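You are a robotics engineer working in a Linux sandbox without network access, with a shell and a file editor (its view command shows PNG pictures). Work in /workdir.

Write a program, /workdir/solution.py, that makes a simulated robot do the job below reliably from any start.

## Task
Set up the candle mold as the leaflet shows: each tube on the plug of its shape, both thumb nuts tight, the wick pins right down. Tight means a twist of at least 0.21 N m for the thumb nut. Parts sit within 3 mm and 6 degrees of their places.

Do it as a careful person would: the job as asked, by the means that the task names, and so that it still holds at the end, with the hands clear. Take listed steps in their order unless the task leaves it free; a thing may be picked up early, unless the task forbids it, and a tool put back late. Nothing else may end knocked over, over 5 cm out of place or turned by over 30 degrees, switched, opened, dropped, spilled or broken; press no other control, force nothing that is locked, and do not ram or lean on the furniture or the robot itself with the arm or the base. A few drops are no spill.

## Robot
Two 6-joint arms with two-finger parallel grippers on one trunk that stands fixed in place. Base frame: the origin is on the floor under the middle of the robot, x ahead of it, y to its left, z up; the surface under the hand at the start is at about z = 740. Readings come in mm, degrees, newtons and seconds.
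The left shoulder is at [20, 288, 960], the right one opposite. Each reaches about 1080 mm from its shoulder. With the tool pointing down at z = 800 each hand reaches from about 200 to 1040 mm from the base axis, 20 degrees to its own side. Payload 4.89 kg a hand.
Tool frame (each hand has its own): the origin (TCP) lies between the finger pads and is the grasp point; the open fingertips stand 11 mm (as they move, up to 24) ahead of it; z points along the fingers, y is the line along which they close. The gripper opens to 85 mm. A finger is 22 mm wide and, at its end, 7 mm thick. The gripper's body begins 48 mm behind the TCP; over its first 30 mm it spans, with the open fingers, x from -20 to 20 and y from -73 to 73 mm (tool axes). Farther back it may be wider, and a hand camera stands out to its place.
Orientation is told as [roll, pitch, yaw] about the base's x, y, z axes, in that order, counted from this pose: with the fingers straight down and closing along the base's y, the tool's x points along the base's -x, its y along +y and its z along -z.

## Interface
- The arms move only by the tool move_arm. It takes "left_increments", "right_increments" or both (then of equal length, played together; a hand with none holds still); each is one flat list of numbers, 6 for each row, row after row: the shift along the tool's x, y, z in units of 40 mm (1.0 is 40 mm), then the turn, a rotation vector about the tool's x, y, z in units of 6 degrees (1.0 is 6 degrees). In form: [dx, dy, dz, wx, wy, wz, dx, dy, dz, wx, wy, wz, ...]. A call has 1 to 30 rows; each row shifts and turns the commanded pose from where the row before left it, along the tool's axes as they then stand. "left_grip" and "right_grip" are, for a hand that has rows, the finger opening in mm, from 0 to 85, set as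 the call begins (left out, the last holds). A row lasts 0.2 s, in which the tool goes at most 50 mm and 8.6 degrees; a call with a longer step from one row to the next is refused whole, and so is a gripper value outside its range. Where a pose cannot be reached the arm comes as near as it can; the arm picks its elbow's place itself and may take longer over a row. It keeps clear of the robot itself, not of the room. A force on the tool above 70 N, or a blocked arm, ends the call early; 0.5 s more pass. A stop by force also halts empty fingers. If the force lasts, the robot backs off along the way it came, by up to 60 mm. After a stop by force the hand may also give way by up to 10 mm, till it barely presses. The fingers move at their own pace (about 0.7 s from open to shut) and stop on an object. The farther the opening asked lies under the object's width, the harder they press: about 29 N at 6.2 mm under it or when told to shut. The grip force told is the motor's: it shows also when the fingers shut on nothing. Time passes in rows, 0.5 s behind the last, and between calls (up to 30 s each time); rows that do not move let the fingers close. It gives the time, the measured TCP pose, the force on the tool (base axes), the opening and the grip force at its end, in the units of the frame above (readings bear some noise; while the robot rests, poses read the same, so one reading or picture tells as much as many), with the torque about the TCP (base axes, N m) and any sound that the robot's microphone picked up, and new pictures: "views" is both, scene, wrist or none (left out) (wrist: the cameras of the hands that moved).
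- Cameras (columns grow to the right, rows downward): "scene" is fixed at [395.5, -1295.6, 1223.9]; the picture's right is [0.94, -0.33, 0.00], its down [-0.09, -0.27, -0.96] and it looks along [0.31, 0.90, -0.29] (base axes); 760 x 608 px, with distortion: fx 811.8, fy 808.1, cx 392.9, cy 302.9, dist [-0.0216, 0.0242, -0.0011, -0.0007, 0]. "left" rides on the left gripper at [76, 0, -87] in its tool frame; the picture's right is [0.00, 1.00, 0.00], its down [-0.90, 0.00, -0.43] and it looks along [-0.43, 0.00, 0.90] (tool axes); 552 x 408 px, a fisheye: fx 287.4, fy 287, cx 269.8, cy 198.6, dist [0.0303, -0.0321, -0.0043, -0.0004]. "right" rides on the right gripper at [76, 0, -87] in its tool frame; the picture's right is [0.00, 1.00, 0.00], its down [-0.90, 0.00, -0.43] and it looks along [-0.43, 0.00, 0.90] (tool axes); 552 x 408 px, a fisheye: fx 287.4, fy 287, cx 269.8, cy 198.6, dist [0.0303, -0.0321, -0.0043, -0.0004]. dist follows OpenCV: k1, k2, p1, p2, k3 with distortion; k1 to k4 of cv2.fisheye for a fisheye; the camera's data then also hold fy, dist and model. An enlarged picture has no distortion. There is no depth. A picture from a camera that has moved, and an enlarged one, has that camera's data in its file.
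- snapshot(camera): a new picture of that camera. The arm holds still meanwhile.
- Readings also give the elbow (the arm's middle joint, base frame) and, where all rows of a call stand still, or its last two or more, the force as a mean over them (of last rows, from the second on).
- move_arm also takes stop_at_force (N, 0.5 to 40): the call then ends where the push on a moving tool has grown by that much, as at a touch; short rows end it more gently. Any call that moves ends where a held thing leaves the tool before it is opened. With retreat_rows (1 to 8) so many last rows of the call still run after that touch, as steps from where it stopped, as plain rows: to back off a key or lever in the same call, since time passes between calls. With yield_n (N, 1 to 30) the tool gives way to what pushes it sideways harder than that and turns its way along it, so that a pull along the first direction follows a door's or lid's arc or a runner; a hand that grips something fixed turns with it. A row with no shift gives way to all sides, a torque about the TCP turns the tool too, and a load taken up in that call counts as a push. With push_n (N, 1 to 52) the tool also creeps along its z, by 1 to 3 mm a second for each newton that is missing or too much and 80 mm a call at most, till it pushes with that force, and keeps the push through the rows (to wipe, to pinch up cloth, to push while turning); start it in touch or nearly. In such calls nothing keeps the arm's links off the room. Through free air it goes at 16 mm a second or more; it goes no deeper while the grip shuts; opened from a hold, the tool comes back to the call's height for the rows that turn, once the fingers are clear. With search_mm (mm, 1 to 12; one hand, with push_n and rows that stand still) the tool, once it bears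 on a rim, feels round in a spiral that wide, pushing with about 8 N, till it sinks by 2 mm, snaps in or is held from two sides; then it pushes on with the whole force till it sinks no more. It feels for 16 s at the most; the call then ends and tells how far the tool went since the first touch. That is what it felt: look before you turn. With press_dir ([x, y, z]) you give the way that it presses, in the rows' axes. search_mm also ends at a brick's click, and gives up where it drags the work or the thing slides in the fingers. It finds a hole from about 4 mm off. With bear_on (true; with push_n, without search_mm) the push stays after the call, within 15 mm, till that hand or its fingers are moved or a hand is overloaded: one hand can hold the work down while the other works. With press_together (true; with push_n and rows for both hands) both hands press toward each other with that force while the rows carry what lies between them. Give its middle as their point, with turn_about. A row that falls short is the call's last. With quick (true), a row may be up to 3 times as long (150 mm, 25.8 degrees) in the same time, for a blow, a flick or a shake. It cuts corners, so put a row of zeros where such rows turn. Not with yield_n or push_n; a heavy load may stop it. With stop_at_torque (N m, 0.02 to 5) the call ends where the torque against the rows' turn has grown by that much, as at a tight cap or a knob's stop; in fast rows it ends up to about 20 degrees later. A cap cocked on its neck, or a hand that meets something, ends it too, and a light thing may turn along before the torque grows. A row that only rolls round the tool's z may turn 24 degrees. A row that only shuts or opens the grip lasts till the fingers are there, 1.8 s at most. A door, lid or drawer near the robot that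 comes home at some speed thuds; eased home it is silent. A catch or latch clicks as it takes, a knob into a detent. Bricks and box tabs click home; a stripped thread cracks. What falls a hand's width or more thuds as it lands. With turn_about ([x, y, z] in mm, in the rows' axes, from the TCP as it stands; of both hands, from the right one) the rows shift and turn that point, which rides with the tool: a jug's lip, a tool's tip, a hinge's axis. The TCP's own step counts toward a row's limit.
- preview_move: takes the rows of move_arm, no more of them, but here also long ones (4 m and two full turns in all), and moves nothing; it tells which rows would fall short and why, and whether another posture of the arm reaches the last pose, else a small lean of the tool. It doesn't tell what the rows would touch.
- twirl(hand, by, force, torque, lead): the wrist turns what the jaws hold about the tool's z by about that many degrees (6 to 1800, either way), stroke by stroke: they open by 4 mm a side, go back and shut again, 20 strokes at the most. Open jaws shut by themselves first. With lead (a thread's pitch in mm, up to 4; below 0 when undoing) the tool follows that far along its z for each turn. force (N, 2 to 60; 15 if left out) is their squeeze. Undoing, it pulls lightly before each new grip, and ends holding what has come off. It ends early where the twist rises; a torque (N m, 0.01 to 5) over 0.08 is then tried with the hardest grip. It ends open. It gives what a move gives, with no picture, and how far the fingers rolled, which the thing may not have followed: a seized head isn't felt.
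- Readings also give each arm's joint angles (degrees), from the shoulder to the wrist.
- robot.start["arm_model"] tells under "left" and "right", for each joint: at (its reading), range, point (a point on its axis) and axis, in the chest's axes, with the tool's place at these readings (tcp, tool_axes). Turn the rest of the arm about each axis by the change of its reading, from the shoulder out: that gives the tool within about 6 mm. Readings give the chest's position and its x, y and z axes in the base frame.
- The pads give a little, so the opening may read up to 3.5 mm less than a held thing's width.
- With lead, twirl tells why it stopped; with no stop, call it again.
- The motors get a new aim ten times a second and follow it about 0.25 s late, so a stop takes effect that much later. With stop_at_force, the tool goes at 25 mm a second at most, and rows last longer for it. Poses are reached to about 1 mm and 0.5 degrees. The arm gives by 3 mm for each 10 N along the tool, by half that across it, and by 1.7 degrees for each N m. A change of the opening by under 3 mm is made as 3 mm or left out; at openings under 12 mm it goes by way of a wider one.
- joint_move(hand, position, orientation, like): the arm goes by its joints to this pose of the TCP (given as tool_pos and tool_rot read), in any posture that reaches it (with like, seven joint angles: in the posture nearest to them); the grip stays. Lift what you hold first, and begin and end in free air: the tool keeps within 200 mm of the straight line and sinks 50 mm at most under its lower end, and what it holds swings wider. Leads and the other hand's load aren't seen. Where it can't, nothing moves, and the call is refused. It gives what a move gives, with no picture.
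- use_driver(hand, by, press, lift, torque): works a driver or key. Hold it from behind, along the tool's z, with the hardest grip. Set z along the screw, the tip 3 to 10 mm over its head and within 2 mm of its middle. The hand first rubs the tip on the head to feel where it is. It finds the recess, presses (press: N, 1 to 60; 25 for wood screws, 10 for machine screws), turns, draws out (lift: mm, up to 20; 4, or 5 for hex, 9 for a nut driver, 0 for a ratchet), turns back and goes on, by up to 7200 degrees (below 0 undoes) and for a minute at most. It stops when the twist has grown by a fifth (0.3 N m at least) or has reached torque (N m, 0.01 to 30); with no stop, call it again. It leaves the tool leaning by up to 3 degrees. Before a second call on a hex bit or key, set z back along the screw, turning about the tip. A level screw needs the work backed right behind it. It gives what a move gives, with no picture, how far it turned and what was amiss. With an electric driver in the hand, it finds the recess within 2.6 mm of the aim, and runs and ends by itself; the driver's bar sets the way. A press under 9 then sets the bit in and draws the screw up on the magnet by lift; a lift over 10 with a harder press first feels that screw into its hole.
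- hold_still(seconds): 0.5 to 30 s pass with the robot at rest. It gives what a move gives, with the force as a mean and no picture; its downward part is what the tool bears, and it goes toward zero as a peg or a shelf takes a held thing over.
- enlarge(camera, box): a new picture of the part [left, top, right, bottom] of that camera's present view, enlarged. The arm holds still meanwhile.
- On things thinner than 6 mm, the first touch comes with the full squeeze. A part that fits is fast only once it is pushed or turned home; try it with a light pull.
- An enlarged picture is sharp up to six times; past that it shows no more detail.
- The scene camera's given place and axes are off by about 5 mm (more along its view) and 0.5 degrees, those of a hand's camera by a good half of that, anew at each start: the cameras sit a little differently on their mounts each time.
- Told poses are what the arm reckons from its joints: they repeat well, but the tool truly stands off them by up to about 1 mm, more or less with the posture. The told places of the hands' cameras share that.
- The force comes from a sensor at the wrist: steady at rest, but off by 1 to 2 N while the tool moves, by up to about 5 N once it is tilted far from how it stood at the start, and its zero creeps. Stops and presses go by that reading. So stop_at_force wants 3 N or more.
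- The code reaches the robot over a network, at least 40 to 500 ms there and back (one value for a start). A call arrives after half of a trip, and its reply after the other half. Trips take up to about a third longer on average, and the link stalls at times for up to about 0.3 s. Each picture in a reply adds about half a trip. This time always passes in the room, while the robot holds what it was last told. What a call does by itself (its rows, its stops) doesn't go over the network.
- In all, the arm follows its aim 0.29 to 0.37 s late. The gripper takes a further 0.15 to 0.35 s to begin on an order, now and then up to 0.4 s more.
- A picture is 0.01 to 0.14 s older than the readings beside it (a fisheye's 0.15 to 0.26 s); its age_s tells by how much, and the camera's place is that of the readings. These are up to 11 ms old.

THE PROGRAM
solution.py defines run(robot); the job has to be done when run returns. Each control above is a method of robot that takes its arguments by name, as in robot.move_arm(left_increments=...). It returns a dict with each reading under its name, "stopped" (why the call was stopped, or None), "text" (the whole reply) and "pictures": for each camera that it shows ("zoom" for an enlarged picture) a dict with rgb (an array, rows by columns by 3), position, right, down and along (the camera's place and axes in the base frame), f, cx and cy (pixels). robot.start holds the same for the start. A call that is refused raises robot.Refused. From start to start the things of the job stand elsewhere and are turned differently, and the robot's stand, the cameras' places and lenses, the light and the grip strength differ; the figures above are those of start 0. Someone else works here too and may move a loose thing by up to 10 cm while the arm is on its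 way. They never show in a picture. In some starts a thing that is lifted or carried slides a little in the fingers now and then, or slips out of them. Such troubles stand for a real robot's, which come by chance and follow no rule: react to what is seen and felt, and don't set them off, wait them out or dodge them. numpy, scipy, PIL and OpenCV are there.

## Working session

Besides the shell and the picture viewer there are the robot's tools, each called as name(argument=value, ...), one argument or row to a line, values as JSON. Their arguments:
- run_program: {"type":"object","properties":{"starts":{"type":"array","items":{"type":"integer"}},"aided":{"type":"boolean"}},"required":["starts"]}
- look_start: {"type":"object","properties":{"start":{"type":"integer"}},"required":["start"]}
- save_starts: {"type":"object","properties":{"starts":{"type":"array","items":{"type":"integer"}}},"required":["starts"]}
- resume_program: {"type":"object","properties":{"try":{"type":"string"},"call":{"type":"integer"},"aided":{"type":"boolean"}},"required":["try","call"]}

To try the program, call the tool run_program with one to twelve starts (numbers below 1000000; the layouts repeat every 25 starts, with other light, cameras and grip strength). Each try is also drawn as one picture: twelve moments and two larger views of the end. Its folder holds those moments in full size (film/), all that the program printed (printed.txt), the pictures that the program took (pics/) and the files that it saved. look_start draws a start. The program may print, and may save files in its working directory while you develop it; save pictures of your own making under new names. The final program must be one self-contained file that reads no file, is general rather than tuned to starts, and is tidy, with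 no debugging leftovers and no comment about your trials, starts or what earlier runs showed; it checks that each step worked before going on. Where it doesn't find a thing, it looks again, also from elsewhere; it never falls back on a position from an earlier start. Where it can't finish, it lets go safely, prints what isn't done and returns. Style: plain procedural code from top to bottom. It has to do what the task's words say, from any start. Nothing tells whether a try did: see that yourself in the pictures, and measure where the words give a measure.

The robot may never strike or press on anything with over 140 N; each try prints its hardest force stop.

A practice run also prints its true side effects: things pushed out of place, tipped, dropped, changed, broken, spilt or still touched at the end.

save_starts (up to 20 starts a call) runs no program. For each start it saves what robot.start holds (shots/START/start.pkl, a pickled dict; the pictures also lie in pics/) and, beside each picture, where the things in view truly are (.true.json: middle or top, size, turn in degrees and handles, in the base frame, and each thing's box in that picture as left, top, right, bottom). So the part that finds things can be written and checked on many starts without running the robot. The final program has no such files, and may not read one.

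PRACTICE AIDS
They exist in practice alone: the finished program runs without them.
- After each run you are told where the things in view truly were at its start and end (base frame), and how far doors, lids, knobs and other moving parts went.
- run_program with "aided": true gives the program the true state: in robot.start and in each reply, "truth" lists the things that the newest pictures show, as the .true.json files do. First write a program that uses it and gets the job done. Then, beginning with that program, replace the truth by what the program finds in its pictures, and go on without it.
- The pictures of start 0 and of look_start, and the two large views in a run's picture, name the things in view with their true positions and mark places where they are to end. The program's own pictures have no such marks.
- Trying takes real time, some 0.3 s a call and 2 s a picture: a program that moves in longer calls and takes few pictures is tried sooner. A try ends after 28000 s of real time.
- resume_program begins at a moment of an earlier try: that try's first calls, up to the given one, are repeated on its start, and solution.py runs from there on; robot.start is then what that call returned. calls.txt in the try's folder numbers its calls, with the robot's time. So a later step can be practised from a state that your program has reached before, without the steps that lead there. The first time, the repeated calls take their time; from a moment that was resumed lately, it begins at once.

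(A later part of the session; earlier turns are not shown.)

```bash
cd /workdir && cat src/40_vision.py src/50_arm.py
```

```text
# ---------------------------------------------------------------- pictures

PLACES = 16


def make_view(picture, tool, gap, mount):
    """A picture with all that is needed to project into it.  mount corrects the camera's told place."""
    told = np.eye(4)
    left, _, right = np.linalg.svd(np.array([picture[axis] for axis in ("right", "down", "along")]).T)
    told[:3, :3], told[:3, 3] = left @ right, picture["position"]
    return SimpleNamespace(
        image=cv2.GaussianBlur(np.asarray(picture["rgb"], np.float32), (0, 0), 0.6),
        camera=tool @ mount @ inv(tool) @ told, tool=tool, screens=gripper_blocks(tool, gap),
        focal=np.array([picture["f"], picture.get("fy", picture["f"])]),
        centre=np.array([picture["cx"], picture["cy"]]) - 0.5,
        fisheye=picture["dist"] if picture.get("model") == "fisheye" else None)


def remounted(view, mount):
    """The same view with a further correction of the camera's place on the hand."""
    view = SimpleNamespace(**vars(view))
    view.camera = view.tool @ mount @ inv(view.tool) @ view.camera
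    return view


def project(view, points):
    """Pixels of points; those far off the camera's axis land outside the picture."""
    local = apply(inv(view.camera), points)
    radius = np.hypot(local[..., 0], local[..., 1]) + 1e-9
    angle = np.arctan2(radius, local[..., 2])
    if view.fisheye is None:
        spread = np.tan(np.minimum(angle, 1.5))
    else:
        spread = angle * (1 + sum(k * angle ** (2 * i + 2) for i, k in enumerate(view.fisheye)))
    spread = np.where(angle < 0.95, spread, 10.0)
    return view.centre + view.focal * local[..., :2] * (spread / radius)[..., None]


def in_sight(view, points, margin=2, screens=()):
    pixels = project(view, points)
    inside = np.all((pixels > margin) & (pixels < np.array(view.image.shape[1::-1]) - 1 - margin), axis=1)
    inside[inside] = ~hidden_by([*view.screens, *screens], view.camera[:3, 3], points[inside])
    return inside


def sample(image, pixels):
    pixels = pixels.astype(np.float32)
    return cv2.remap(image, pixels[..., 0], pixels[..., 1], cv2.INTER_LINEAR, borderMode=cv2.BORDER_REPLICATE)


def find_edges(view, kind, pose, reach, screens):
    """Search across each visible edge point of a part for steps of colour in the picture.

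    Row by row the result tells how clear a step there is at each of evenly spaced places, and
    exactly how far off it lies, in mm across the line of sight.
    """
    eye = view.camera[:3, 3]
    points, tangent, outward, colour = outline(kind, apply(inv(pose), eye))
    points, tangent, outward = apply(pose, points), tangent @ pose[:3, :3].T, outward @ pose[:3, :3].T
    seen = in_sight(view, points, 4, screens)
    if not seen.any():
        return None
    points, tangent, outward, colour = (column[seen] for column in (points, tangent, outward, colour))
    grain = norm(points - eye, axis=1) / view.focal[0]
    pitch = np.maximum(grain / 2, reach / PLACES)
    across = unit(np.cross(points - eye, tangent))
    across *= np.sign(np.sum(across * outward, axis=1))[:, None]
    origin = project(view, points)
    sideways = project(view, points + across * pitch[:, None]) - origin
    lengthways = unit(project(view, points + tangent * grain[:, None]) - origin)
    line = origin[:, None] + np.arange(-PLACES - 3, PLACES + 4)[:, None] * sideways[:, None]
    strips = np.array([sample(view.image, line + shift * lengthways[:, None]) for shift in (-2, -1, 0, 1, 2)])
    profile = strips.mean(axis=0)
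    change = profile[:, :-4] - profile[:, 4:]
    strength = norm(change, axis=2)
    before, middle, after = strength[:, :-2], strength[:, 1:-1], strength[:, 2:]
    peak = (middle >= before) & (middle > after) & (np.einsum("ijk,ik->ij", change[:, 1:-1], colour) >= 0)
    slant = norm(strips[0] - strips[-1], axis=2)[:, 3:-3]
    clarity = peak * np.sqrt(np.clip((middle - 3 - 0.7 * slant) / 20, 0, 1))
    vertex = 0.5 * (before - after) / np.minimum(before - 2 * middle + after, -1e-6)
    offset = (np.arange(-PLACES, PLACES + 1) + np.clip(vertex, -0.5, 0.5)) * pitch[:, None]
    return SimpleNamespace(points=points, across=across, grain=grain, pitch=pitch, offset=offset,
                           clarity=clarity * (0.6 + 0.4 * np.minimum(middle / 80, 1)))


def motion_terms(edges, about):
    """How the edge points move across the line of sight as the part shifts along and turns about a frame's axes."""
    turning = np.radians(np.cross(edges.points - about[:3, 3], edges.across))
    return np.hstack([edges.across @ about[:3, :3], turning @ about[:3, :3]])


def best_jump(terms, clarity, pitch, spread):
    """Of many small moves of a part, the one that puts most of its edge points on steps of colour."""
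    merit = cv2.GaussianBlur(cv2.dilate(clarity, np.ones((1, 3))), (7, 1), 1.5)
    merit = np.pad(merit, ((0, 0), (1, 1)))
    random, best = np.random.default_rng(0), np.zeros(len(spread))
    for scale in (1.0, 0.4, 0.15):
        jumps = np.vstack([best, best + random.uniform(-1, 1, (1200, len(spread))) * spread * scale])
        places = np.clip(np.rint(jumps @ terms.T / pitch).astype(int) + PLACES + 1, 0, 2 * PLACES + 2)
        best = jumps[merit[np.arange(len(terms)), places].sum(axis=1).argmax()]
    return best


def fit(kind, guess, views, slack, reach, about=None, screens=(), mount_slack=None):
    """Fit a part's outline to the pictures.

    slack tells how far the guess may be off along and about the axes of the frame `about`, and reach
    how far from the guess an edge is looked for.  With mount_slack the camera's place on the hand is
    fitted too.  The result holds the pose, the share of the visible outline that was matched, the
    number of matched points and the mount's correction.
    """
    about = guess if about is None else about
    slack = np.concatenate([slack, np.full(6, 1e-6) if mount_slack is None else mount_slack])
    change, pose, mount, matched = np.zeros(12), guess, np.eye(4), np.zeros(1)
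    for stage in range(5):
        terms, found = [], []
        for view in views:
            edges = find_edges(remounted(view, mount), kind, pose, reach * 0.5 ** stage, screens)
            if edges is not None:
                found.append(edges)
                terms.append(np.hstack([motion_terms(edges, about), -motion_terms(edges, view.tool)]))
        if not found:
            break
        terms = np.vstack(terms)
        offsets, grain, pitch, clarities = (np.concatenate([vars(edges)[key] for edges in found])
                                            for key in ("offset", "grain", "pitch", "clarity"))
        noise = 0.1 + 0.5 * grain
        step = best_jump(terms, clarities, pitch, slack * 0.4 ** stage) if stage < 2 else np.zeros(12)
        for width in np.geomspace(6 if stage < 3 else 3, 1.5, 8):
            width = np.maximum(width * pitch, noise)[:, None]
            weights = clarities / (1 + ((offsets - (terms @ step)[:, None]) / width) ** 2) ** 2
            pick = np.arange(len(terms)), weights.argmax(axis=1)
            weighted = terms.T * 0.2 * weights[pick] / noise ** 2
            step = np.linalg.solve(weighted @ terms + np.diag(slack ** -2),
                                   weighted @ offsets[pick] - change / slack ** 2)
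        change += step
        pose = about @ frame(change[:3], change[3:6]) @ inv(about) @ guess
        mount = frame(change[6:9], change[9:])
        matched = np.minimum(clarities[pick] / 0.6, 1) * np.exp(-((offsets[pick] - terms @ step) / (1.5 * noise)) ** 2)
    return SimpleNamespace(pose=pose, share=matched.mean(), support=matched.sum(), mount=mount)


# ---------------------------------------------------------------- finding parts on the table

CELL = 2.0
WORK_AREA = np.array([[500.0, -800.0], [1100.0, 460.0]])


def ramp(values, start, end):
    return np.clip((values - start) / (end - start), 0, 1)


def likeness(view, kind):
    """How much each pixel looks like a part, by its colour against the table's."""
    red, green, blue = np.log(view.image + 5).transpose(2, 0, 1)
    red, blue = red - green, blue - green
    wood = (red > 0.04) & (red < 0.3) & (blue < -0.15) & (blue > -0.45) & (green > 4.5)
    if not wood.any():
        return np.zeros_like(red)
    red, green, blue = (channel - np.median(channel[wood]) for channel in (red, green, blue))
    if kind == "base":
        return ramp(blue - red, 0.35, 0.5)
    if kind == "seal":
        return ramp(red, 0.25, 0.45)
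    if kind == "bar":
        return ramp(-green, 0.2, 0.6) * ramp(blue - red, 0.05, 0.2) * ramp(red, -0.25, -0.18)
    if kind == "nut":
        glare = ramp(green, 0.12, 0.25) * ramp(-red, 0.03, 0.1) * ramp(blue, 0.1, 0)
        return np.maximum(ramp(-blue, 0.15, 0.45), glare)
    if kind == "pin":
        return ramp(blue - red, 0.08, 0.22) * ramp(green, -0.35, -0.1)
    return ramp(-green, 0.1, 0.9) * ramp(abs(blue - red), 0.5, 0.3)


def plan_view(views, kind, height, area):
    """The views' likeness to a part, merged on a level plane."""
    grid = np.stack(np.meshgrid(np.arange(*area[:, 0], CELL), np.arange(*area[:, 1], CELL), [height]), -1)
    grid = grid[:, :, 0]
    total, weights = 0.0, 1e-3
    for view in views:
        steepness = unit(view.camera[:3, 3] - grid)[..., 2] ** 4
        weight = steepness * in_sight(view, grid.reshape(-1, 3)).reshape(steepness.shape)
        total = total + weight * sample(likeness(view, kind), project(view, grid))
        weights = weights + weight
    return (total / weights).astype(np.float32)


def footprint(length, width, yaw):
    """A filter that answers to an oblong (or, with no length, round) patch with a free border."""
    reach = np.ceil((np.hypot(length, width) / 2 + 10) / CELL)
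    x, y = np.meshgrid(*[np.arange(-reach, reach + 1) * CELL] * 2)
    cos, sin = np.cos(np.radians(yaw)), np.sin(np.radians(yaw))
    beyond = np.hypot(x, y) - width / 2
    if length:
        beyond = np.maximum(abs(x * cos + y * sin) - length / 2, abs(y * cos - x * sin) - width / 2)
    inner, border = beyond < 0, (beyond > 3) & (beyond < 10)
    return (inner / inner.sum() - border / border.sum()).astype(np.float32)


def candidates(views, kind, area, count):
    """Rough poses of the patches that look most like a part standing on the table."""
    length, width, top, foot = {"base": (300, 100, 12, 0), "seal": (280, 58, 15, 9), "bar": (280, 26, 18, 9),
                                "nut": (0, 28, 12, 0), "pin": (0, 15, 110, 6)}.get(kind, (0, 46, 75, 0))
    plan = plan_view(views, kind, TABLE + top, area)
    yaws = np.arange(0, 180, 3) if length else [0]
    scores = np.array([cv2.filter2D(plan, -1, footprint(length, width, yaw), borderType=cv2.BORDER_CONSTANT)
                       for yaw in yaws])
    best, poses = scores.max(axis=0), []
    if kind == "pin" or kind in TUBES:
        leaflet = cv2.blur(plan if kind == "pin" else plan_view(views, "pin", TABLE + top, area), (41, 41)) > 0.45
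        best[leaflet] = 0
    while len(poses) < count and best.max() > 0.12:
        row, column = np.unravel_index(best.argmax(), best.shape)
        x, y = area[0] + CELL * np.array([column, row])
        poses.append(standing(x, y, TABLE + foot, yaws[scores[:, row, column].argmax()]))
        cv2.circle(best, (int(column), int(row)), int((width * 0.6 + 12) / CELL), 0, -1)
    return poses


# ---------------------------------------------------------------- moving the arms

state = SimpleNamespace()


class Trouble(Exception):
    """A step went otherwise than planned."""


def call(control, **arguments):
    reply = getattr(state.robot, control)(**arguments)
    state.readings.update(reply)
    return reply


def play(hand, rows, **options):
    """Play rows of shifts (mm) and turns (degrees), and tell why the arm stopped short, if it did."""
    for first in range(0, len(rows), 30):
        options[f"{hand}_increments"] = (np.array(rows[first:first + 30]) / (40, 40, 40, 6, 6, 6)).ravel().tolist()
        stopped = call("move_arm", **options)["stopped"]
        if stopped:
            return stopped
    return None


def tool_of(hand):
    pose = frame(state.readings[f"{hand}_tool_pos"])
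    pose[:3, :3] = Rotation.from_euler("xyz", state.readings[f"{hand}_tool_rot"], degrees=True).as_matrix()
    return pose @ frame(turn=(0, 180, 0))


def gap_of(hand):
    return state.readings[f"{hand}_finger_gap"]


def posture(hand, tool):
    """How much reach the arm has to spare at a tool pose, and the angle of its last joint."""
    side = 1 if hand == "left" else -1
    wrist = apply(tool, (0, 0, -242)) - (60, 420 * side, 960)
    radius = max(np.hypot(*wrist[:2]), 140)
    heading = np.arctan2(wrist[1], wrist[0]) + side * np.arcsin(134 / radius)
    across = np.array([-np.sin(heading), np.cos(heading), 0])
    outward = unit(np.cross(tool[:3, 2], across))
    spare = 817 - norm(wrist - 100 * outward + 134 * side * across)
    return spare, np.degrees(np.arctan2(outward @ tool[:3, 1], -outward @ tool[:3, 0]))


def reachable(hand, tool, spare=4):
    left_over, last_joint = posture(hand, tool)
    return left_over > spare and abs(last_joint) < 168 and tool[2, 2] < -0.45


def path_between(hand, start, goal, step, turn):
    """Evenly spaced tool poses along a straight line, spinning the way round that the last joint allows."""
    ends = []
    for pose in (start, goal):
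        axis = np.cross(UP, -pose[:3, 2])
        lean = unit(axis) * np.degrees(np.arctan2(norm(axis), -pose[2, 2]))
        ends.append(np.concatenate([pose[:3, 3], lean, [yaw_of(frame(turn=-lean) @ pose) + 180]]))
    change = ends[1] - ends[0]
    wrist_turn = posture(hand, goal)[1] - posture(hand, start)[1]
    change[6] = wrap(change[6] + wrist_turn) - wrist_turn
    count = int(np.ceil(max(norm(change[:3]) / step, (norm(change[3:6]) + abs(change[6])) / turn, 1)))
    stages = [ends[0] + change * i / count for i in range(count + 1)]
    return [frame(stage[:3], stage[3:6]) @ pointing_down(0, 0, 0, stage[6]) for stage in stages]


def move(hand, *goals, step=40, turn=8, rest=0, grip=None, **options):
    """Take the tool through these poses, and tell why it stopped short, if it did."""
    poses = [tool_of(hand)]
    for goal in goals:
        poses += path_between(hand, poses[-1], goal, step, turn)[1:]
    changes = [inv(before) @ after for before, after in zip(poses, poses[1:])]
    if grip is not None:
        options[f"{hand}_grip"] = float(grip)
    return play(hand, [[*change[:3, 3], *turn_of(change)] for change in changes] + [[0] * 6] * rest, **options)


def snapshot(hand):
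    picture = state.robot.snapshot(camera=hand)["pictures"][hand]
    return make_view(picture, tool_of(hand), gap_of(hand), state.mount[hand])


def lens_view(hand, tool, gap):
    """What the hand camera would take in from a tool pose; its image is not a new one."""
    view = SimpleNamespace(**vars(state.lens[hand]))
    view.camera = tool @ state.mount[hand] @ inv(view.tool) @ view.camera
    view.tool, view.screens = tool, gripper_blocks(tool, gap)
    return view


def close_view(hand, points, margin=8.0, screens=()):
    """An enlarged picture of those points that are in sight, with a margin in mm round them."""
    view = lens_view(hand, tool_of(hand), gap_of(hand))
    points = points[in_sight(view, points, 2, screens)]
    if not len(points):
        return snapshot(hand)
    pixels, size = project(view, points), np.array(view.image.shape[1::-1])
    border = margin * view.focal[0] / norm(points - view.camera[:3, 3], axis=1).min()
    side = np.clip(np.ptp(pixels, axis=0).max() + 2 * border, 92, 300)
    corner = np.clip((pixels.min(axis=0) + pixels.max(axis=0) - side) / 2, 0, size - side)
    picture = state.robot.enlarge(camera=hand, box=[int(v) for v in (*corner, *corner + side)])["pictures"]["zoom"]
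    return make_view(picture, tool_of(hand), gap_of(hand), state.mount[hand])


def load_blocks(hand, tool):
    """The blocks of the part in this hand, if there is one, at a tool pose."""
    part = state.held[hand]
    return solids(part.kind, tool @ part.in_hand) if part else []


def outward_of(hand, tool):
    """The level direction in which the arm stretches to a tool pose."""
    return unit(tool[:3, 3] * (1, 1, 0) - (60, 420 if hand == "left" else -420, 0))


def leaned(hand, tool, lean):
    """The tool pose with its wrist leaned toward the arm, which lets it reach farther."""
    return frame(tool[:3, 3], np.cross(outward_of(hand, tool), UP) * lean) @ frame(-tool[:3, 3]) @ tool


def aloft(hand, tool):
    """The pose above a tool pose at which hand and load clear everything; it leans if need be."""
    for lean in range(0, 35, 4):
        pose = leaned(hand, tool, lean)
        lowest = min(block[2, 3] - abs(block[2, :3]) @ half
                     for block, half in gripper_blocks(pose, 0) + load_blocks(hand, pose))
        pose = raised(pose, max(0, TABLE + STUD_TOP + 18 - lowest))
        if posture(hand, pose)[0] > 4:
            break
    return pose


def travel(hand, goal, grip=None):
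    """Go up, across and down to a pose, feeling for obstacles on the way down."""
    other = HANDS[hand == "right"]
    if tool_of(other)[0, 3] > 450:
        park(other)
    above = aloft(hand, goal)
    stopped = move(hand, aloft(hand, tool_of(hand)), above, step=25, rest=1, grip=grip)
    if not stopped and norm(above - goal) > 0.01:
        stopped = move(hand, goal, step=10, turn=3, rest=1, stop_at_force=8)
    if stopped:
        raise Trouble(stopped)


def park(hand):
    move(hand, aloft(hand, tool_of(hand)), pointing_down(400, 480 if hand == "left" else -480, 1080))


def set_gap(hand, gap):
    move(hand, grip=gap, rest=1)


def settle(hand, goal, probes):
    """Bring the probes (tool frame) right over their places; the arm only takes steps of 1 mm and 0.5 degrees."""
    for attempt in range(10):
        tool = tool_of(hand)
        miss = apply(goal, probes) - apply(tool, probes)
        askew = abs(turn_of(goal @ inv(tool))).max() > 0.3 + 0.03 * attempt
        if not askew and norm(miss[:, :2], axis=1).max() < 0.4 + 0.05 * attempt and abs(miss[:, 2]).max() < 2:
            return
        stopped = move(hand, goal if askew else frame(miss.mean(axis=0)) @ tool, step=10, turn=3, stop_at_force=8)
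        if stopped:
            raise Trouble(stopped)


def lower(hand, height, force):
    """Go straight down till the TCP is at a height or the hand feels a push, and tell how far it fell short."""
    tool = tool_of(hand)
    move(hand, raised(tool, height - tool[2, 3]), step=10, stop_at_force=force)
    return tool_of(hand)[2, 3] - height


def lift(hand, height):
    stopped = move(hand, raised(tool_of(hand), height), step=8)
    if stopped:
        raise Trouble(stopped)
```

```bash
cd /workdir && cat src/60_look.py src/70_plan.py
```

```text
# ---------------------------------------------------------------- looking for parts and measuring them

STATIONS = (("right", 660, -480, 0), ("right", 660, -150, 0), ("right", 850, -450, 150), ("right", 840, -130, 165),
            ("left", 660, 170, 0), ("left", 845, 150, -165))
LEAST_SHARE = {"base": 0.55, "seal": 0.33, "bar": 0.45, "nut": 0.45, "pin": 0.35, **dict.fromkeys(TUBES, 0.44)}


def edge_points(kind, pose, eye):
    return apply(pose, outline(kind, apply(inv(pose), eye))[0])


def best_views(views, kind, pose):
    """Up to three views that show a part well, the fullest and nearest first."""
    def merit(view):
        eye = view.camera[:3, 3]
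        return in_sight(view, edge_points(kind, pose, eye), 6).mean() ** 3 / norm(eye - pose[:3, 3]) ** 2
    views = sorted(views, key=merit, reverse=True)
    return [view for view in views[:3] if merit(view) >= 0.45 * merit(views[0])]


def recognise(views, kind, area):
    """Parts of a kind that stand or lie flat in an area, the best matched first."""
    turns = {"seal": [(roll, 0, 0) for roll in (0, -20, 20)], "hex": [(0, 0, yaw) for yaw in (0, 20, 40)],
             "square": [(0, 0, yaw) for yaw in (0, 22, 45, 67)]}.get(kind, [(0, 0, 0)])
    ends = (0, 180) if kind == "seal" else (0,)
    slack = {"seal": (12, 8, 8, 6, 4, 3), "bar": (14, 8, 8, 2, 4, 3), "base": (8, 8, 3, 0.5, 0.5, 3),
             "hex": (6, 6, 2, 0.5, 0.5, 12), "square": (6, 6, 2, 0.5, 0.5, 12)}.get(kind, (6, 6, 2, 0.5, 0.5, 0.01))
    found = []
    for rough in candidates(views, kind, area, 2 if kind in ("base", "seal", "bar") else 6):
        first, *others = best_views(views, kind, rough)
        match = max((fit(kind, rough @ frame(turn=(0, 0, end)) @ frame(turn=turn), [first], slack, 10)
                     for end in ends for turn in turns), key=lambda match: match.share)
        checks = [fit(kind, match.pose, [view], (5, 5, 4, 1, 0.5, 1), 8).share for view in others]
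        match.share = np.mean([match.share, *checks])
        found.append(match)
    return sorted(found, key=lambda match: -match.share)


def within_reach(hand, tool, spare=8):
    """The tool pose, drawn toward the arm as far as is needed to reach it."""
    while posture(hand, tool)[0] < spare:
        tool = frame(outward_of(hand, tool) * -5) @ tool
    return tool


def survey():
    """Pictures of the whole work area; each survey looks from other places than the one before."""
    shift = frame(((0, 0, 0), (-50, 60, 30), (30, -70, 0), (-110, -40, 60))[state.surveys % 4])
    state.surveys += 1
    views = {hand: [] for hand in HANDS}
    for hand, x, y, yaw in STATIONS:
        station = within_reach(hand, shift @ pointing_down(x, y, 1050, yaw))
        travel(hand, station, grip=None if state.held[hand] else 85)
        views[hand].append(snapshot(hand))
        views[hand][-1].screens += load_blocks(hand, tool_of(hand))
    return views


def calibrate(hand):
    """Find where the camera truly sits on the hand, by looking at the base while the hand turns and shifts."""
    centre = within_reach(hand, pointing_down(*state.base.pose[:2, 3], 1000))
    straight = centre @ frame(turn=(0, 0, -posture(hand, centre)[1]))
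    views = []
    for turn, shift in ((-115, 0), (115, 0), (0, 0), (0, 100)):
        travel(hand, straight @ frame((shift, 0, 0), (0, 0, turn)))
        views.append(close_view(hand, edge_points("base", state.base.pose, tool_of(hand)[:3, 3]), 15))
    guess = standing(*state.base.pose[:2, 3], TABLE, yaw_of(state.base.pose))
    match = fit("base", guess, views, (8, 8, 0.05, 0.3, 0.3, 1.5), 12, mount_slack=(3, 3, 3, 0.4, 0.4, 0.4))
    if match.share < 0.5:
        raise Trouble("the base is not where it was seen")
    state.mount[hand] = match.mount @ state.mount[hand]
    state.base.pose = match.pose


def screens_for(hand, tool, target):
    """What may hide a part from the hand camera: the load and the other parts."""
    blocks = load_blocks(hand, tool)
    for part in state.parts:
        if part.where == "mold" and part is not target and (target is None or part.order > target.order):
            blocks += solids(part.kind, part.pose)
    return [(pose, half + 1) for pose, half in blocks]


def shift_mold(shift):
    for part in (state.base, *state.parts):
        if part.where == "mold":
            part.pose = shift @ part.pose


def viewpoint(hand, kind, pose, near, probes, target):
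    """The tool pose, turned like `near` and not far from it, whose picture pins down some points of a part best."""
    def doubt(tool):
        view = lens_view(hand, tool, gap_of(hand))
        eye = view.camera[:3, 3]
        points, tangent = outline(kind, apply(inv(pose), eye))[:2]
        points, tangent = apply(pose, points), tangent @ pose[:3, :3].T
        seen = in_sight(view, points, 12, screens_for(hand, tool, target))
        edges = SimpleNamespace(points=points[seen], across=unit(np.cross(points - eye, tangent))[seen])
        terms = motion_terms(edges, pose) * (1000 / norm(edges.points - eye, axis=1))[:, None]
        spread = inv(terms.T @ terms + 0.01 * np.eye(6))
        ends = SimpleNamespace(points=np.repeat(probes, 3, axis=0), across=np.tile(np.eye(3), (len(probes), 1)))
        levers = motion_terms(ends, pose)
        return np.sqrt(np.trace(levers @ spread @ levers.T) / len(probes)) + 0.001 * norm(tool - near)
    options = [frame(pose[:3, :3] @ (x, y, z)) @ aloft(hand, near)
               for x in (-80, -40, 0, 40, 80) for y in (-70, -35, 0, 35, 70) for z in (0, 50)]
    return min((tool for tool in options if reachable(hand, tool)), key=doubt, default=aloft(hand, near))


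def measure(hand, kind, guess, slack, reach, about=None, screens=(), margin=8.0):
    """Fit a part in a new enlarged picture."""
    eye = lens_view(hand, tool_of(hand), 0).camera[:3, 3]
    view = close_view(hand, edge_points(kind, guess, eye), margin, screens)
    return fit(kind, guess, [view], slack, reach, about, screens)


def measure_target(hand, target, near, probes):
    """Measure the base, or the bar on it, from close to the tool pose that will work on it."""
    travel(hand, viewpoint(hand, target.kind, target.pose, near, probes, target))
    match = measure(hand, target.kind, target.pose, (4, 4, 2, 0.3, 0.3, 1.5), 8,
                    screens=screens_for(hand, tool_of(hand), target))
    if match.share < 0.45:
        state.stale = True
        raise Trouble(f"the {target.kind} is not where it was seen")
    shift_mold(match.pose @ inv(target.pose))


def measure_load(hand):
    """Measure how the part sits in the fingers."""
    part, tool = state.held[hand], tool_of(hand)
    squashed = np.diag([1, gap_of(hand) / WIDTH["seal"] if part.kind == "seal" else 1, 1, 1])
    kind = "whole pin" if part.kind == "pin" else part.kind
    match = measure(hand, kind, tool @ part.in_hand @ squashed, (3, 1, 3, 2, 3, 1), 6, about=tool)
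    if match.share < 0.3:
        raise Trouble(f"the {part.kind} is not in the fingers as it should be")
    part.in_hand = inv(tool) @ match.pose @ inv(squashed)



def find_parts():
    """Survey the table and bring the places of the base and of all loose parts up to date."""
    views = survey()
    bases = recognise(views["right"] + views["left"], "base", WORK_AREA)
    if not bases or bases[0].share < LEAST_SHARE["base"]:
        raise Trouble("the base is not to be seen")
    flip = bases[0].pose[:3, 0] @ state.base.pose[:3, 0] < 0
    shift_mold(bases[0].pose @ frame(turn=(0, 0, 180 * flip)) @ inv(state.base.pose))
    for hand in reversed(HANDS):
        if hand not in state.calibrated:
            calibrate(hand)
            state.calibrated.add(hand)
            views[hand] = [remounted(view, state.mount[hand]) for view in views[hand]]
    for kind in dict.fromkeys(part.kind for part in state.parts):
        loose = [part for part in state.parts if part.kind == kind and part.where in ("table", "lost")]
        matches = recognise(views["right"] + views["left"], kind, WORK_AREA) if loose else []
        poses = [match.pose for match in matches if match.share > LEAST_SHARE[kind]]
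        for part in loose:
            part.where = "table" if poses else "lost"
            part.pose = poses.pop(0) if poses else part.pose
    state.stale = False

# ---------------------------------------------------------------- choosing grips

SEAT = {"seal": BASE_TOP, "bar": BASE_TOP + SEAL_PLATE + TUBE_HEIGHT, "nut": 118.0,
        "pin": BASE_TOP + SEAL_PLATE + TUBE_HEIGHT + BAR_HEIGHT + PIN_HEAD - PIN_LENGTH,
        **dict.fromkeys(TUBES, BASE_TOP + SEAL_PLATE)}
ENTRY = {"seal": STUD_TOP, "bar": STUD_TOP, "nut": STUD_TOP, "pin": SEAT["bar"] + BAR_HEIGHT,
         **dict.fromkeys(TUBES, BASE_TOP + SEAL_TOP)}
WIDTH = {"seal": 58.0, "bar": 24.0, "nut": 29.0, "pin": 15.0, **dict.fromkeys(TUBES, 50.0)}
GRIP_ZONE = {"seal": (1.2, SEAL_PLATE), "bar": (2.5, BAR_HEIGHT), "nut": (4.5, NUT_HEIGHT),
             "pin": (PIN_LENGTH - PIN_HEAD + 3, PIN_LENGTH), **dict.fromkeys(TUBES, (45.0, TUBE_HEIGHT))}
PLAY = 12.0


def gripper_points(gap):
    """Points on the hand's surface (tool frame) for any opening from this one down by PLAY."""
    half, tip = gap / 2, fingertip(gap - PLAY)
    slices = [((-11, 11), (half - 4, half + 7), tip), ((-11, 11), (half, half + 13.5), tip - 5),
              ((-11, 11), (half, half + 13.5), tip - 20), ((-14, 14), (half, half + 22), tip - 36),
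              ((-19, 19), (half - 10, half + 32), tip - 45), ((-20, 20), (0, max(half + 32, 62)), -48),
              ((-20, 20), (0, max(half + 32, 69)), -62), ((-57, 100), (0, 20), -80), ((-38, 38), (0, 38), -100),
              ((-60, 60), (0, 60), -185)]
    points = np.vstack([np.stack(np.meshgrid(*[np.linspace(low, high, int((high - low) / (7 if z > -70 else 14)) + 2)
                                               for low, high in (x, y)], [z]), -1).reshape(-1, 3) for x, y, z in slices])
    return np.vstack([points, points * (1, -1, 1)])


def crowding(tool, points, blocks):
    """A cost that grows as the hand comes near things, and is large where it would hit one."""
    points = apply(tool, points)
    cost = 100.0 * (points[:, 2].min() < TABLE - 2)
    for block in blocks:
        if distance_to(block, tool[:3, 3]) < 200:
            room = distance_to(block, points).min()
            cost += max(0.0, 8 - room) * 0.5 + 100 * (room < 0)
    return cost


def strain(hand, tool):
    """A cost that grows as the arm nears the end of its reach or of its last joint."""
    spare, last_joint = posture(hand, tool)
    return max(0, 30 - spare) / 10 + abs(last_joint) / 200


def obstacles(without):
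    blocks = solids("base", state.base.pose)
    for part in state.parts:
        if part is not without and part.where in ("table", "mold"):
            blocks += solids(part.kind, part.pose)
            if part.kind == "pin" and part.where == "table" and lean_of(part.pose) < 20:
                blocks.append(box(part.pose, (-28, -28, -6), (28, 28, 30)))
            if part.kind == "bar":
                blocks.append(box(part.pose, (-140, -12, TABLE - part.pose[2, 3]), (140, 12, 0)))
    return blocks


def grip_on(kind, x, spin, tilt, roll=0):
    """A tool pose in an upright part's frame, with the pads on the part's grip zone."""
    (floor, top), width = GRIP_ZONE[kind], WIDTH[kind]
    pose = pointing_down(0, 0, 0, spin) @ frame(turn=(roll, tilt, 0))
    tip_height = floor + 9 * abs(pose[2, 0]) + 0.3 * width * abs(pose[2, 1])
    middle = np.array([x, 0, min((floor + top) / 2, floor + 15)])
    pose[:3, 3] = middle + pose[:3, 2] * ((middle[2] - tip_height) / -pose[2, 2] - fingertip(width))
    return pose


def grips(kind):
    """The ways to take an upright part: a cost, the tool's pose, and the part's pose once it is square in the pads."""
    shifts, rolls = ((0, -20, 20, -35, 35), (0, -4, 4)) if kind in ("seal", "bar") else ((0,), (0,))
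    tilts = (0, -8, -15, -22, -30) if kind == "pin" else (0, -8, 8, -15, 15, -22, 22, -30, 30)
    return [(abs(x) / 8 + abs(tilt) / 4 + 3 * abs(roll), grip_on(kind, x, spin, tilt, roll),
             inv(grip_on(kind, x, spin, tilt)))
            for x in shifts for tilt in tilts for roll in rolls for spin in spins(kind)]


def spins(kind):
    """The turns about its axis that leave a part's gripped faces as they were."""
    step = {"seal": 180, "bar": 180, "hex": 60, "square": 90}.get(kind, 15)
    return range(0, 360, step)


def place_of(part, spin, height):
    """A part's pose at its place on the mold, turned by spin, with its underside at a height over the base's."""
    x = part.slot
    if part.kind in TUBES:
        x = PLUG_X[part.kind] * np.sign(state.base.pose[:3, 0] @ state.parts[0].pose[:3, 0])
    return state.base.pose @ standing(x, 0, height, spin)


def placing(hand, part, in_hand):
    """The cheapest spin with which a hand can put a part that it holds like this in its place."""
    best, points, blocks = (np.inf, None), gripper_points(WIDTH[part.kind] + PLAY), obstacles(part)
    for spin in spins(part.kind):
        seated = place_of(part, spin, SEAT[part.kind]) @ inv(in_hand)
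        hover = place_of(part, spin, ENTRY[part.kind] + 12) @ inv(in_hand)
        if reachable(hand, seated) and reachable(hand, hover):
            cost = strain(hand, hover)
            if cost < best[0]:
                best = min(best, (cost + crowding(seated, points, blocks), spin), key=lambda option: option[0])
    return best


def similar(grip, other):
    return norm(grip[:3, 3] - other[:3, 3]) < 12 and abs(grip[:3, 1] @ other[:3, 1]) > 0.9


def choose_grip(part):
    """The best way to take a part and put it in its place: cost, hand, tool pose and the part's pose in the hand."""
    points, blocks = gripper_points(WIDTH[part.kind] + PLAY), obstacles(part)
    options = []
    for cost, grip, in_hand in grips(part.kind):
        cost += sum(15 for failed in part.failed if similar(grip, failed))
        for hand in HANDS:
            tool = part.pose @ grip
            if reachable(hand, tool) and reachable(hand, raised(tool, 55), 1):
                options.append((cost + strain(hand, raised(tool, 55)), hand, grip, in_hand))
    best, known = (np.inf, None, None, None), {}
    for cost, hand, grip, in_hand in sorted(options, key=lambda option: option[0]):
        if cost < best[0]:
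            cost += crowding(part.pose @ grip, points, blocks)
        if cost < best[0]:
            key = hand, *in_hand[:3, 2:].round(2).flat
            if key not in known:
                known[key] = placing(hand, part, in_hand)[0]
            best = min(best, (cost + known[key], hand, grip, in_hand), key=lambda option: option[0])
    return best


def choose_swing(nut):
    """The hand, its pose at the start of a stroke (about the nut's foot) and the stroke that turn a nut best."""
    points, blocks = gripper_points(WIDTH["nut"] + PLAY), obstacles(nut)
    foot, options = standing(*nut.pose[:3, 3]), []
    for hand in HANDS:
        middle = posture(hand, pointing_down(*nut.pose[:3, 3]))[1]
        for tilt in (0, -8, -15, -22, -30):
            for half in range(10, 121 if tilt else 151, 10):
                ends = [grip_on("nut", 0, middle + side * half, tilt) for side in (1, -1)]
                if not all(reachable(hand, raised(foot @ end, 12)) and crowding(foot @ end, points, blocks) < 100
                           for end in ends):
                    break
                options.append((half + tilt + (hand == nut.hand) - strain(hand, foot @ ends[0]), hand, ends[0], 2 * half))
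    if not options:
        raise Trouble("a nut is out of reach")
    return max(options, key=lambda option: option[0])[1:]
```

```bash
cd /workdir && cat src/80_job.py dev/dbg.py dev/e1.py dev/build.py
```

```text
# ---------------------------------------------------------------- taking parts and putting them in place

LOOSE = {"seal": (6, 6, 5, 4, 2, 2), "bar": (8, 6, 5, 2, 2, 2), "hex": (6, 6, 2, 0.3, 0.3, 4),
         "square": (6, 6, 2, 0.3, 0.3, 4), "pin": (6, 6, 2, 1, 1, 0.01)}
NUDGES = ((0, 0), (0, 0), (0.9, 0), (-0.9, 0), (0, 0.9), (0, -0.9))


def holds(hand, kind):
    return abs(gap_of(hand) - WIDTH[kind]) < (16 if kind == "seal" else 3.5)


def take(part):
    cost, hand, grip, in_hand = choose_grip(part)
    if hand is None:
        part.where = "lost"
        raise Trouble(f"the {part.kind} is out of reach")
    print(part.kind, 'grip', hand, round(cost, 1), pr(part.pose @ grip))  # DEBUG
    width = WIDTH[part.kind]
    travel(hand, raised(part.pose @ grip, 55), grip=width + 25)
    match = measure(hand, part.kind, part.pose, LOOSE.get(part.kind, (6, 6, 2, 0.3, 0.3, 0.01)), 8,
                    screens=screens_for(hand, tool_of(hand), None))
    if match.share < 0.4:
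        part.where = "lost"
        raise Trouble(f"the {part.kind} is not where it was seen")
    part.pose = match.pose
    tool = part.pose @ grip
    move(hand, raised(tool, 38), step=10, turn=3, grip=width + PLAY, rest=1)
    blocked = lower(hand, tool[2, 3], 5) > 2.5
    if not blocked:
        set_gap(hand, 0)
    if blocked or not holds(hand, part.kind):
        part.failed.append(grip)
        set_gap(hand, width + PLAY)
        raise Trouble(f"the fingers did not close on the {part.kind}")
    part.in_hand, part.hand, part.where = in_hand, hand, "hand"
    state.held[hand] = part
    lift(hand, 50)
    travel(hand, aloft(hand, tool_of(hand)))
    measure_load(hand)
    print('  in hand', pr(part.in_hand), pr(in_hand))  # DEBUG


def release(hand):
    part, state.held[hand] = state.held[hand], None
    set_gap(hand, WIDTH[part.kind] + PLAY)
    lift(hand, 40)


def put(part, nudge):
    """Lower the held part onto its place and let go of it there."""
    hand, kind = part.hand, part.kind
    spin = placing(hand, part, part.in_hand)[1]
    if spin is None:
        raise Trouble(f"the place of the {kind} is out of reach")
    probes = np.array([(-STUD_X, 0, 0), (STUD_X, 0, 0)] if kind in ("seal", "bar") else [(0, 0, 0)], float)

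    def tool_at(height):
        return frame((*nudge, 0)) @ place_of(part, spin, height) @ inv(part.in_hand)

    hover = ENTRY[kind] + 8
    target = next(other for other in state.parts if other.kind == "bar") if kind == "pin" else state.base
    measure_target(hand, target, tool_at(hover), apply(place_of(part, spin, hover), probes))
    # A pin's point is only seen well beside the dark bar.
    aside = unit(tool_at(hover)[:3, 0] * (-1, -1, 0)) * (28 if kind == "pin" else 0)
    travel(hand, within_reach(hand, frame(aside) @ tool_at(hover), 3))
    measure_load(hand)
    settle(hand, tool_at(hover), apply(part.in_hand, probes))
    print('  hover', pr(inv(state.base.pose) @ tool_of(hand) @ part.in_hand))  # DEBUG
    seated = tool_at(SEAT[kind])[2, 3]
    if lower(hand, seated - 3, 5) > 5:
        move(hand, rest=15, push_n=9, yield_n=2)
    print('  touch', pr(inv(state.base.pose) @ tool_of(hand) @ part.in_hand))  # DEBUG
    if tool_of(hand)[2, 3] > seated + 4:
        move(hand, tool_at(hover), step=8, turn=3)
        raise Trouble(f"the {kind} did not go down")
    part.pose, part.where = place_of(part, spin, SEAT[kind]), "mold"
    release(hand)


def inspect(part):
    """Look whether a part that was let go sits in its place."""
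    hand = part.hand
    slack = (0.5, 0.5, 5, 0.5, 0.5, 0.01) if part.kind in ("pin", "nut") else (2, 2, 4, 3, 2, 2)
    match = measure(hand, part.kind, part.pose, slack, 6, screens=screens_for(hand, tool_of(hand), part))
    offset = inv(part.pose) @ match.pose
    if match.share < 0.35:
        part.where = "lost"
    elif norm(offset[:3, 3]) > 3 or lean_of(offset) > (1.5 if part.kind in ("seal", "bar") else 4):
        part.pose, part.where = match.pose, "table"
    if part.where != "mold":
        raise Trouble(f"the {part.kind} does not sit in its place")


def recover():
    """After a trouble: note what has left the fingers, and lift the hands clear."""
    for hand in HANDS:
        part = state.held[hand]
        if part and not holds(hand, part.kind):
            part.where, state.held[hand] = "lost", None
        move(hand, aloft(hand, tool_of(hand)), step=10, turn=3)


def install(part):
    nudges = iter(NUDGES)
    for _ in range(8):
        try:
            if state.stale or part.where == "lost":
                find_parts()
            if part.where == "table":
                take(part)
            if part.where == "hand":
                put(part, next(nudges, (0, 0)))
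                inspect(part)
                return
        except Trouble as trouble:
            print('  TROUBLE', trouble)  # DEBUG
            recover()
    raise Trouble(f"the {part.kind} could not be put in its place")


# ---------------------------------------------------------------- the thumb nuts

PITCH, NUT_SEAT = 1.25, SEAT["bar"] + BAR_HEIGHT
SNUG, TIGHT = 0.12, 0.3


def swing(hand, grip, angle, step, **options):
    """Turn the hand clockwise about the axis of the nut that it holds by this grip."""
    nut, count = inv(grip), int(np.ceil(abs(angle) / step))
    if lean_of(grip) > 1:
        options["turn_about"] = nut[:3, 3].tolist()
    return play(hand, [[0, 0, 0, *nut[:3, 2].round(6) * -angle / count]] * count, **options)


def measure_nut(hand, nut):
    """Measure a nut on its stud, and tell how far it is from the bar."""
    match = measure(hand, "nut", nut.pose, (3, 3, 3, 0.3, 0.3, 0.01), 5, margin=10)
    if match.share < 0.4:
        state.stale = True
        raise Trouble("a nut is not where it was seen")
    nut.pose = match.pose
    return nut.pose[2, 3] - state.base.pose[2, 3] - NUT_SEAT


def screw(nut, torque, clearance=None):
    """Screw a nut down till it resists with a torque or is that near the bar; tell about how far it was turned."""
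    hand, grip, stroke = choose_swing(nut)
    fastest = 24 if lean_of(grip) < 1 else 8
    travel(hand, aloft(hand, standing(*nut.pose[:3, 3]) @ grip), grip=WIDTH["nut"] + PLAY)
    turned = 0.0
    for _ in range(int(3000 / stroke) + 4):
        left_over = measure_nut(hand, nut)
        if clearance and left_over < clearance + 0.4:
            break
        start = standing(*nut.pose[:3, 3]) @ grip
        if tool_of(hand)[2, 3] > start[2, 3] + 8:
            move(hand, raised(start, 22), step=10, turn=3)
        settle(hand, start, inv(grip)[None, :3, 3])
        set_gap(hand, 0)
        angle = min(stroke, (left_over - clearance) / PITCH * 360) if clearance else stroke
        before = tool_of(hand)
        stopped = swing(hand, grip, angle, min(fastest, 24 if torque < TIGHT else 10), yield_n=3, stop_at_torque=torque)
        angle = (turn_of(before @ inv(tool_of(hand)))[2] + 20) % 360 - 20
        turned += angle
        print(f'  left {left_over:.2f} stroke {angle:.0f}', state.readings[hand + '_torque'], state.readings[hand + '_contact_force'], stopped)  # DEBUG
        set_gap(hand, WIDTH["nut"] + 9)
        if stopped and "torque" in stopped and left_over - angle / 360 * PITCH < 2:
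            break
        swing(hand, grip, -angle, fastest)
    else:
        raise Trouble("a nut does not come down")
    lift(hand, 25)
    return turned


def clamp(first, second):
    """Tighten the nuts by turns, so that the bar stays level."""
    screw(first, SNUG, clearance=2)
    screw(second, SNUG)
    screw(first, TIGHT)
    for nut in (second, first, second, first):
        if screw(nut, TIGHT) < 30:
            return


# ---------------------------------------------------------------- the job

def begin(robot):
    state.robot, state.readings = robot, dict(robot.start)
    state.mount = {hand: np.eye(4) for hand in HANDS}
    state.held = dict.fromkeys(HANDS)
    state.lens = {hand: make_view(robot.start["pictures"][hand], tool_of(hand), 85, np.eye(4)) for hand in HANDS}
    state.calibrated, state.surveys, state.stale = set(), 0, True
    state.base = SimpleNamespace(kind="base", order=0, where="mold", pose=np.eye(4))
    places = [("seal", 0), *((tube, 0) for tube in TUBES), ("bar", 0), ("nut", -STUD_X), ("nut", STUD_X),
              *(("pin", x) for x in PLUG_X.values())]
    state.parts = [SimpleNamespace(kind=kind, order=order, slot=slot, where="lost", pose=np.eye(4), failed=[])
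                   for order, (kind, slot) in enumerate(places, 1)]

# ================= development only
import pickle, os, time, traceback
np.set_printoptions(precision=2, suppress=True, linewidth=170)
DBG = SimpleNamespace(pics=[], fits=[], n=0, calls=0)
def pr(T): return np.r_[T[:3,3], Rotation.from_matrix(T[:3,:3]).as_euler('xyz',degrees=True)].round(2)
_make_view = make_view
def make_view(picture, tool, gap, mount):
    v=_make_view(picture, tool, gap, mount); v.idx=len(DBG.pics)
    DBG.pics.append(({k:(cv2.imencode('.png',a)[1] if k=='rgb' else a) for k,a in picture.items()},tool,gap,mount.copy()))
    return v
_fit = fit
def fit(kind, guess, views, slack, reach, about=None, screens=(), mount_slack=None):
    m=_fit(kind, guess, views, slack, reach, about, screens, mount_slack)
    DBG.fits.append(dict(kind=kind,guess=guess,views=[v.idx for v in views],slack=slack,reach=reach,about=about,screens=screens,mount_slack=mount_slack,pose=m.pose,share=m.share,mount=m.mount))
    if views[0].fisheye is None: print(f'    fit#{len(DBG.fits)-1} {kind} pics{[v.idx for v in views]} share {m.share:.2f} n {m.support:.0f}',pr(m.pose),'d',pr(inv(guess)@m.pose))
    return m
_call = call
def call(control, **a):
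    r=_call(control, **a); DBG.calls+=1
    h=a.get('hand') or ('left' if 'left_increments' in a else 'right')
    if r.get('stopped') or control!='move_arm' or 'push_n' in a or (h+"_grip" in a and len(a[h+"_increments"])==6):
        print(f"    t{r['clock']:.0f} {control} {h}",{k:v for k,v in a.items() if 'incr' not in k and k!='hand'},r[h+'_tool_pos'],'F',r[h+'_contact_force'],'M',r[h+'_torque'],'gap',r[h+'_finger_gap'],r[h+'_grasp_force'],(r['stopped'] or '')[:110])
        if control!='move_arm' or 'search_mm' in a: print('      text:',' | '.join(l for l in r['text'].split('\n') if not l.startswith(('left_','right_','chest','clock')))[:500])
    return r
DBG.marks={}
class Counting:
    def __init__(s,r): s.r=r; s.start=r.start; s.Refused=r.Refused
    def __getattr__(s,n):
        def f(**k):
            DBG.n+=1; return getattr(s.r,n)(**k)
        return f
def mark(name):
    DBG.marks[DBG.n]=pickle.dumps({k:v for k,v in vars(state).items() if k not in('robot','readings','lens')})
    DBG.lens={h:dict(vars(v),image=v.image.shape) for h,v in state.lens.items()}
    print(f'== mark {DBG.n} {name} t={state.readings["clock"]:.0f} real={time.time()-DBG.t0:.0f}')
def restore(robot,blob):
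    import base64
    n,st,lens=pickle.loads(base64.b64decode(blob));DBG.n=n
    vars(state).update(pickle.loads(st));state.robot=robot;state.readings=dict(robot.start)
    state.lens={h:SimpleNamespace(**dict(v,image=np.zeros(v['image'],np.float32))) for h,v in lens.items()}
    if 'right_tool_pos' not in state.readings: call('hold_still',seconds=.5)
def dump():
    pickle.dump(dict(pics=DBG.pics,fits=DBG.fits,marks=DBG.marks,lens=getattr(DBG,'lens',None)),open('log.pkl','wb'))
def guarded(f):
    def run(robot):
        DBG.t0=time.time()
        try: f(Counting(robot))
        except Exception: print(traceback.format_exc()[-700:])
        finally: dump()
    return run
@guarded
def run(robot):
    if BLOB: restore(robot,BLOB)
    else: begin(robot)
    nuts=[p for p in state.parts if p.kind=='nut']
    for part in state.parts:
        if part.kind=='pin' and not getattr(state,'tight',0):
            mark('clamp');clamp(*nuts);state.tight=1
        if part.where=='mold': continue
        mark(part.kind)
        install(part)
    mark('end')
    for h in HANDS: park(h)
    print('ALL DONE')
"""python3 dev/build.py [RUN:MARK] [extra files]: concatenate src/*.py (+ extras) into solution.py"""
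import glob,sys,pickle,base64
a=sys.argv[1:];tail='\nBLOB=None\n' if a else ''
if a and ':' in a[0]:
    r,n=a.pop(0).split(':');L=pickle.load(open(f'/workdir/runs/{r}/log.pkl','rb'))
    tail='\nBLOB=%r\n'%base64.b64encode(pickle.dumps((int(n),L['marks'][int(n)],L['lens'])))
open('/workdir/solution.py','w').write(''.join(open(f).read() for f in sorted(glob.glob('/workdir/src/*.py'))+a)+tail)
```

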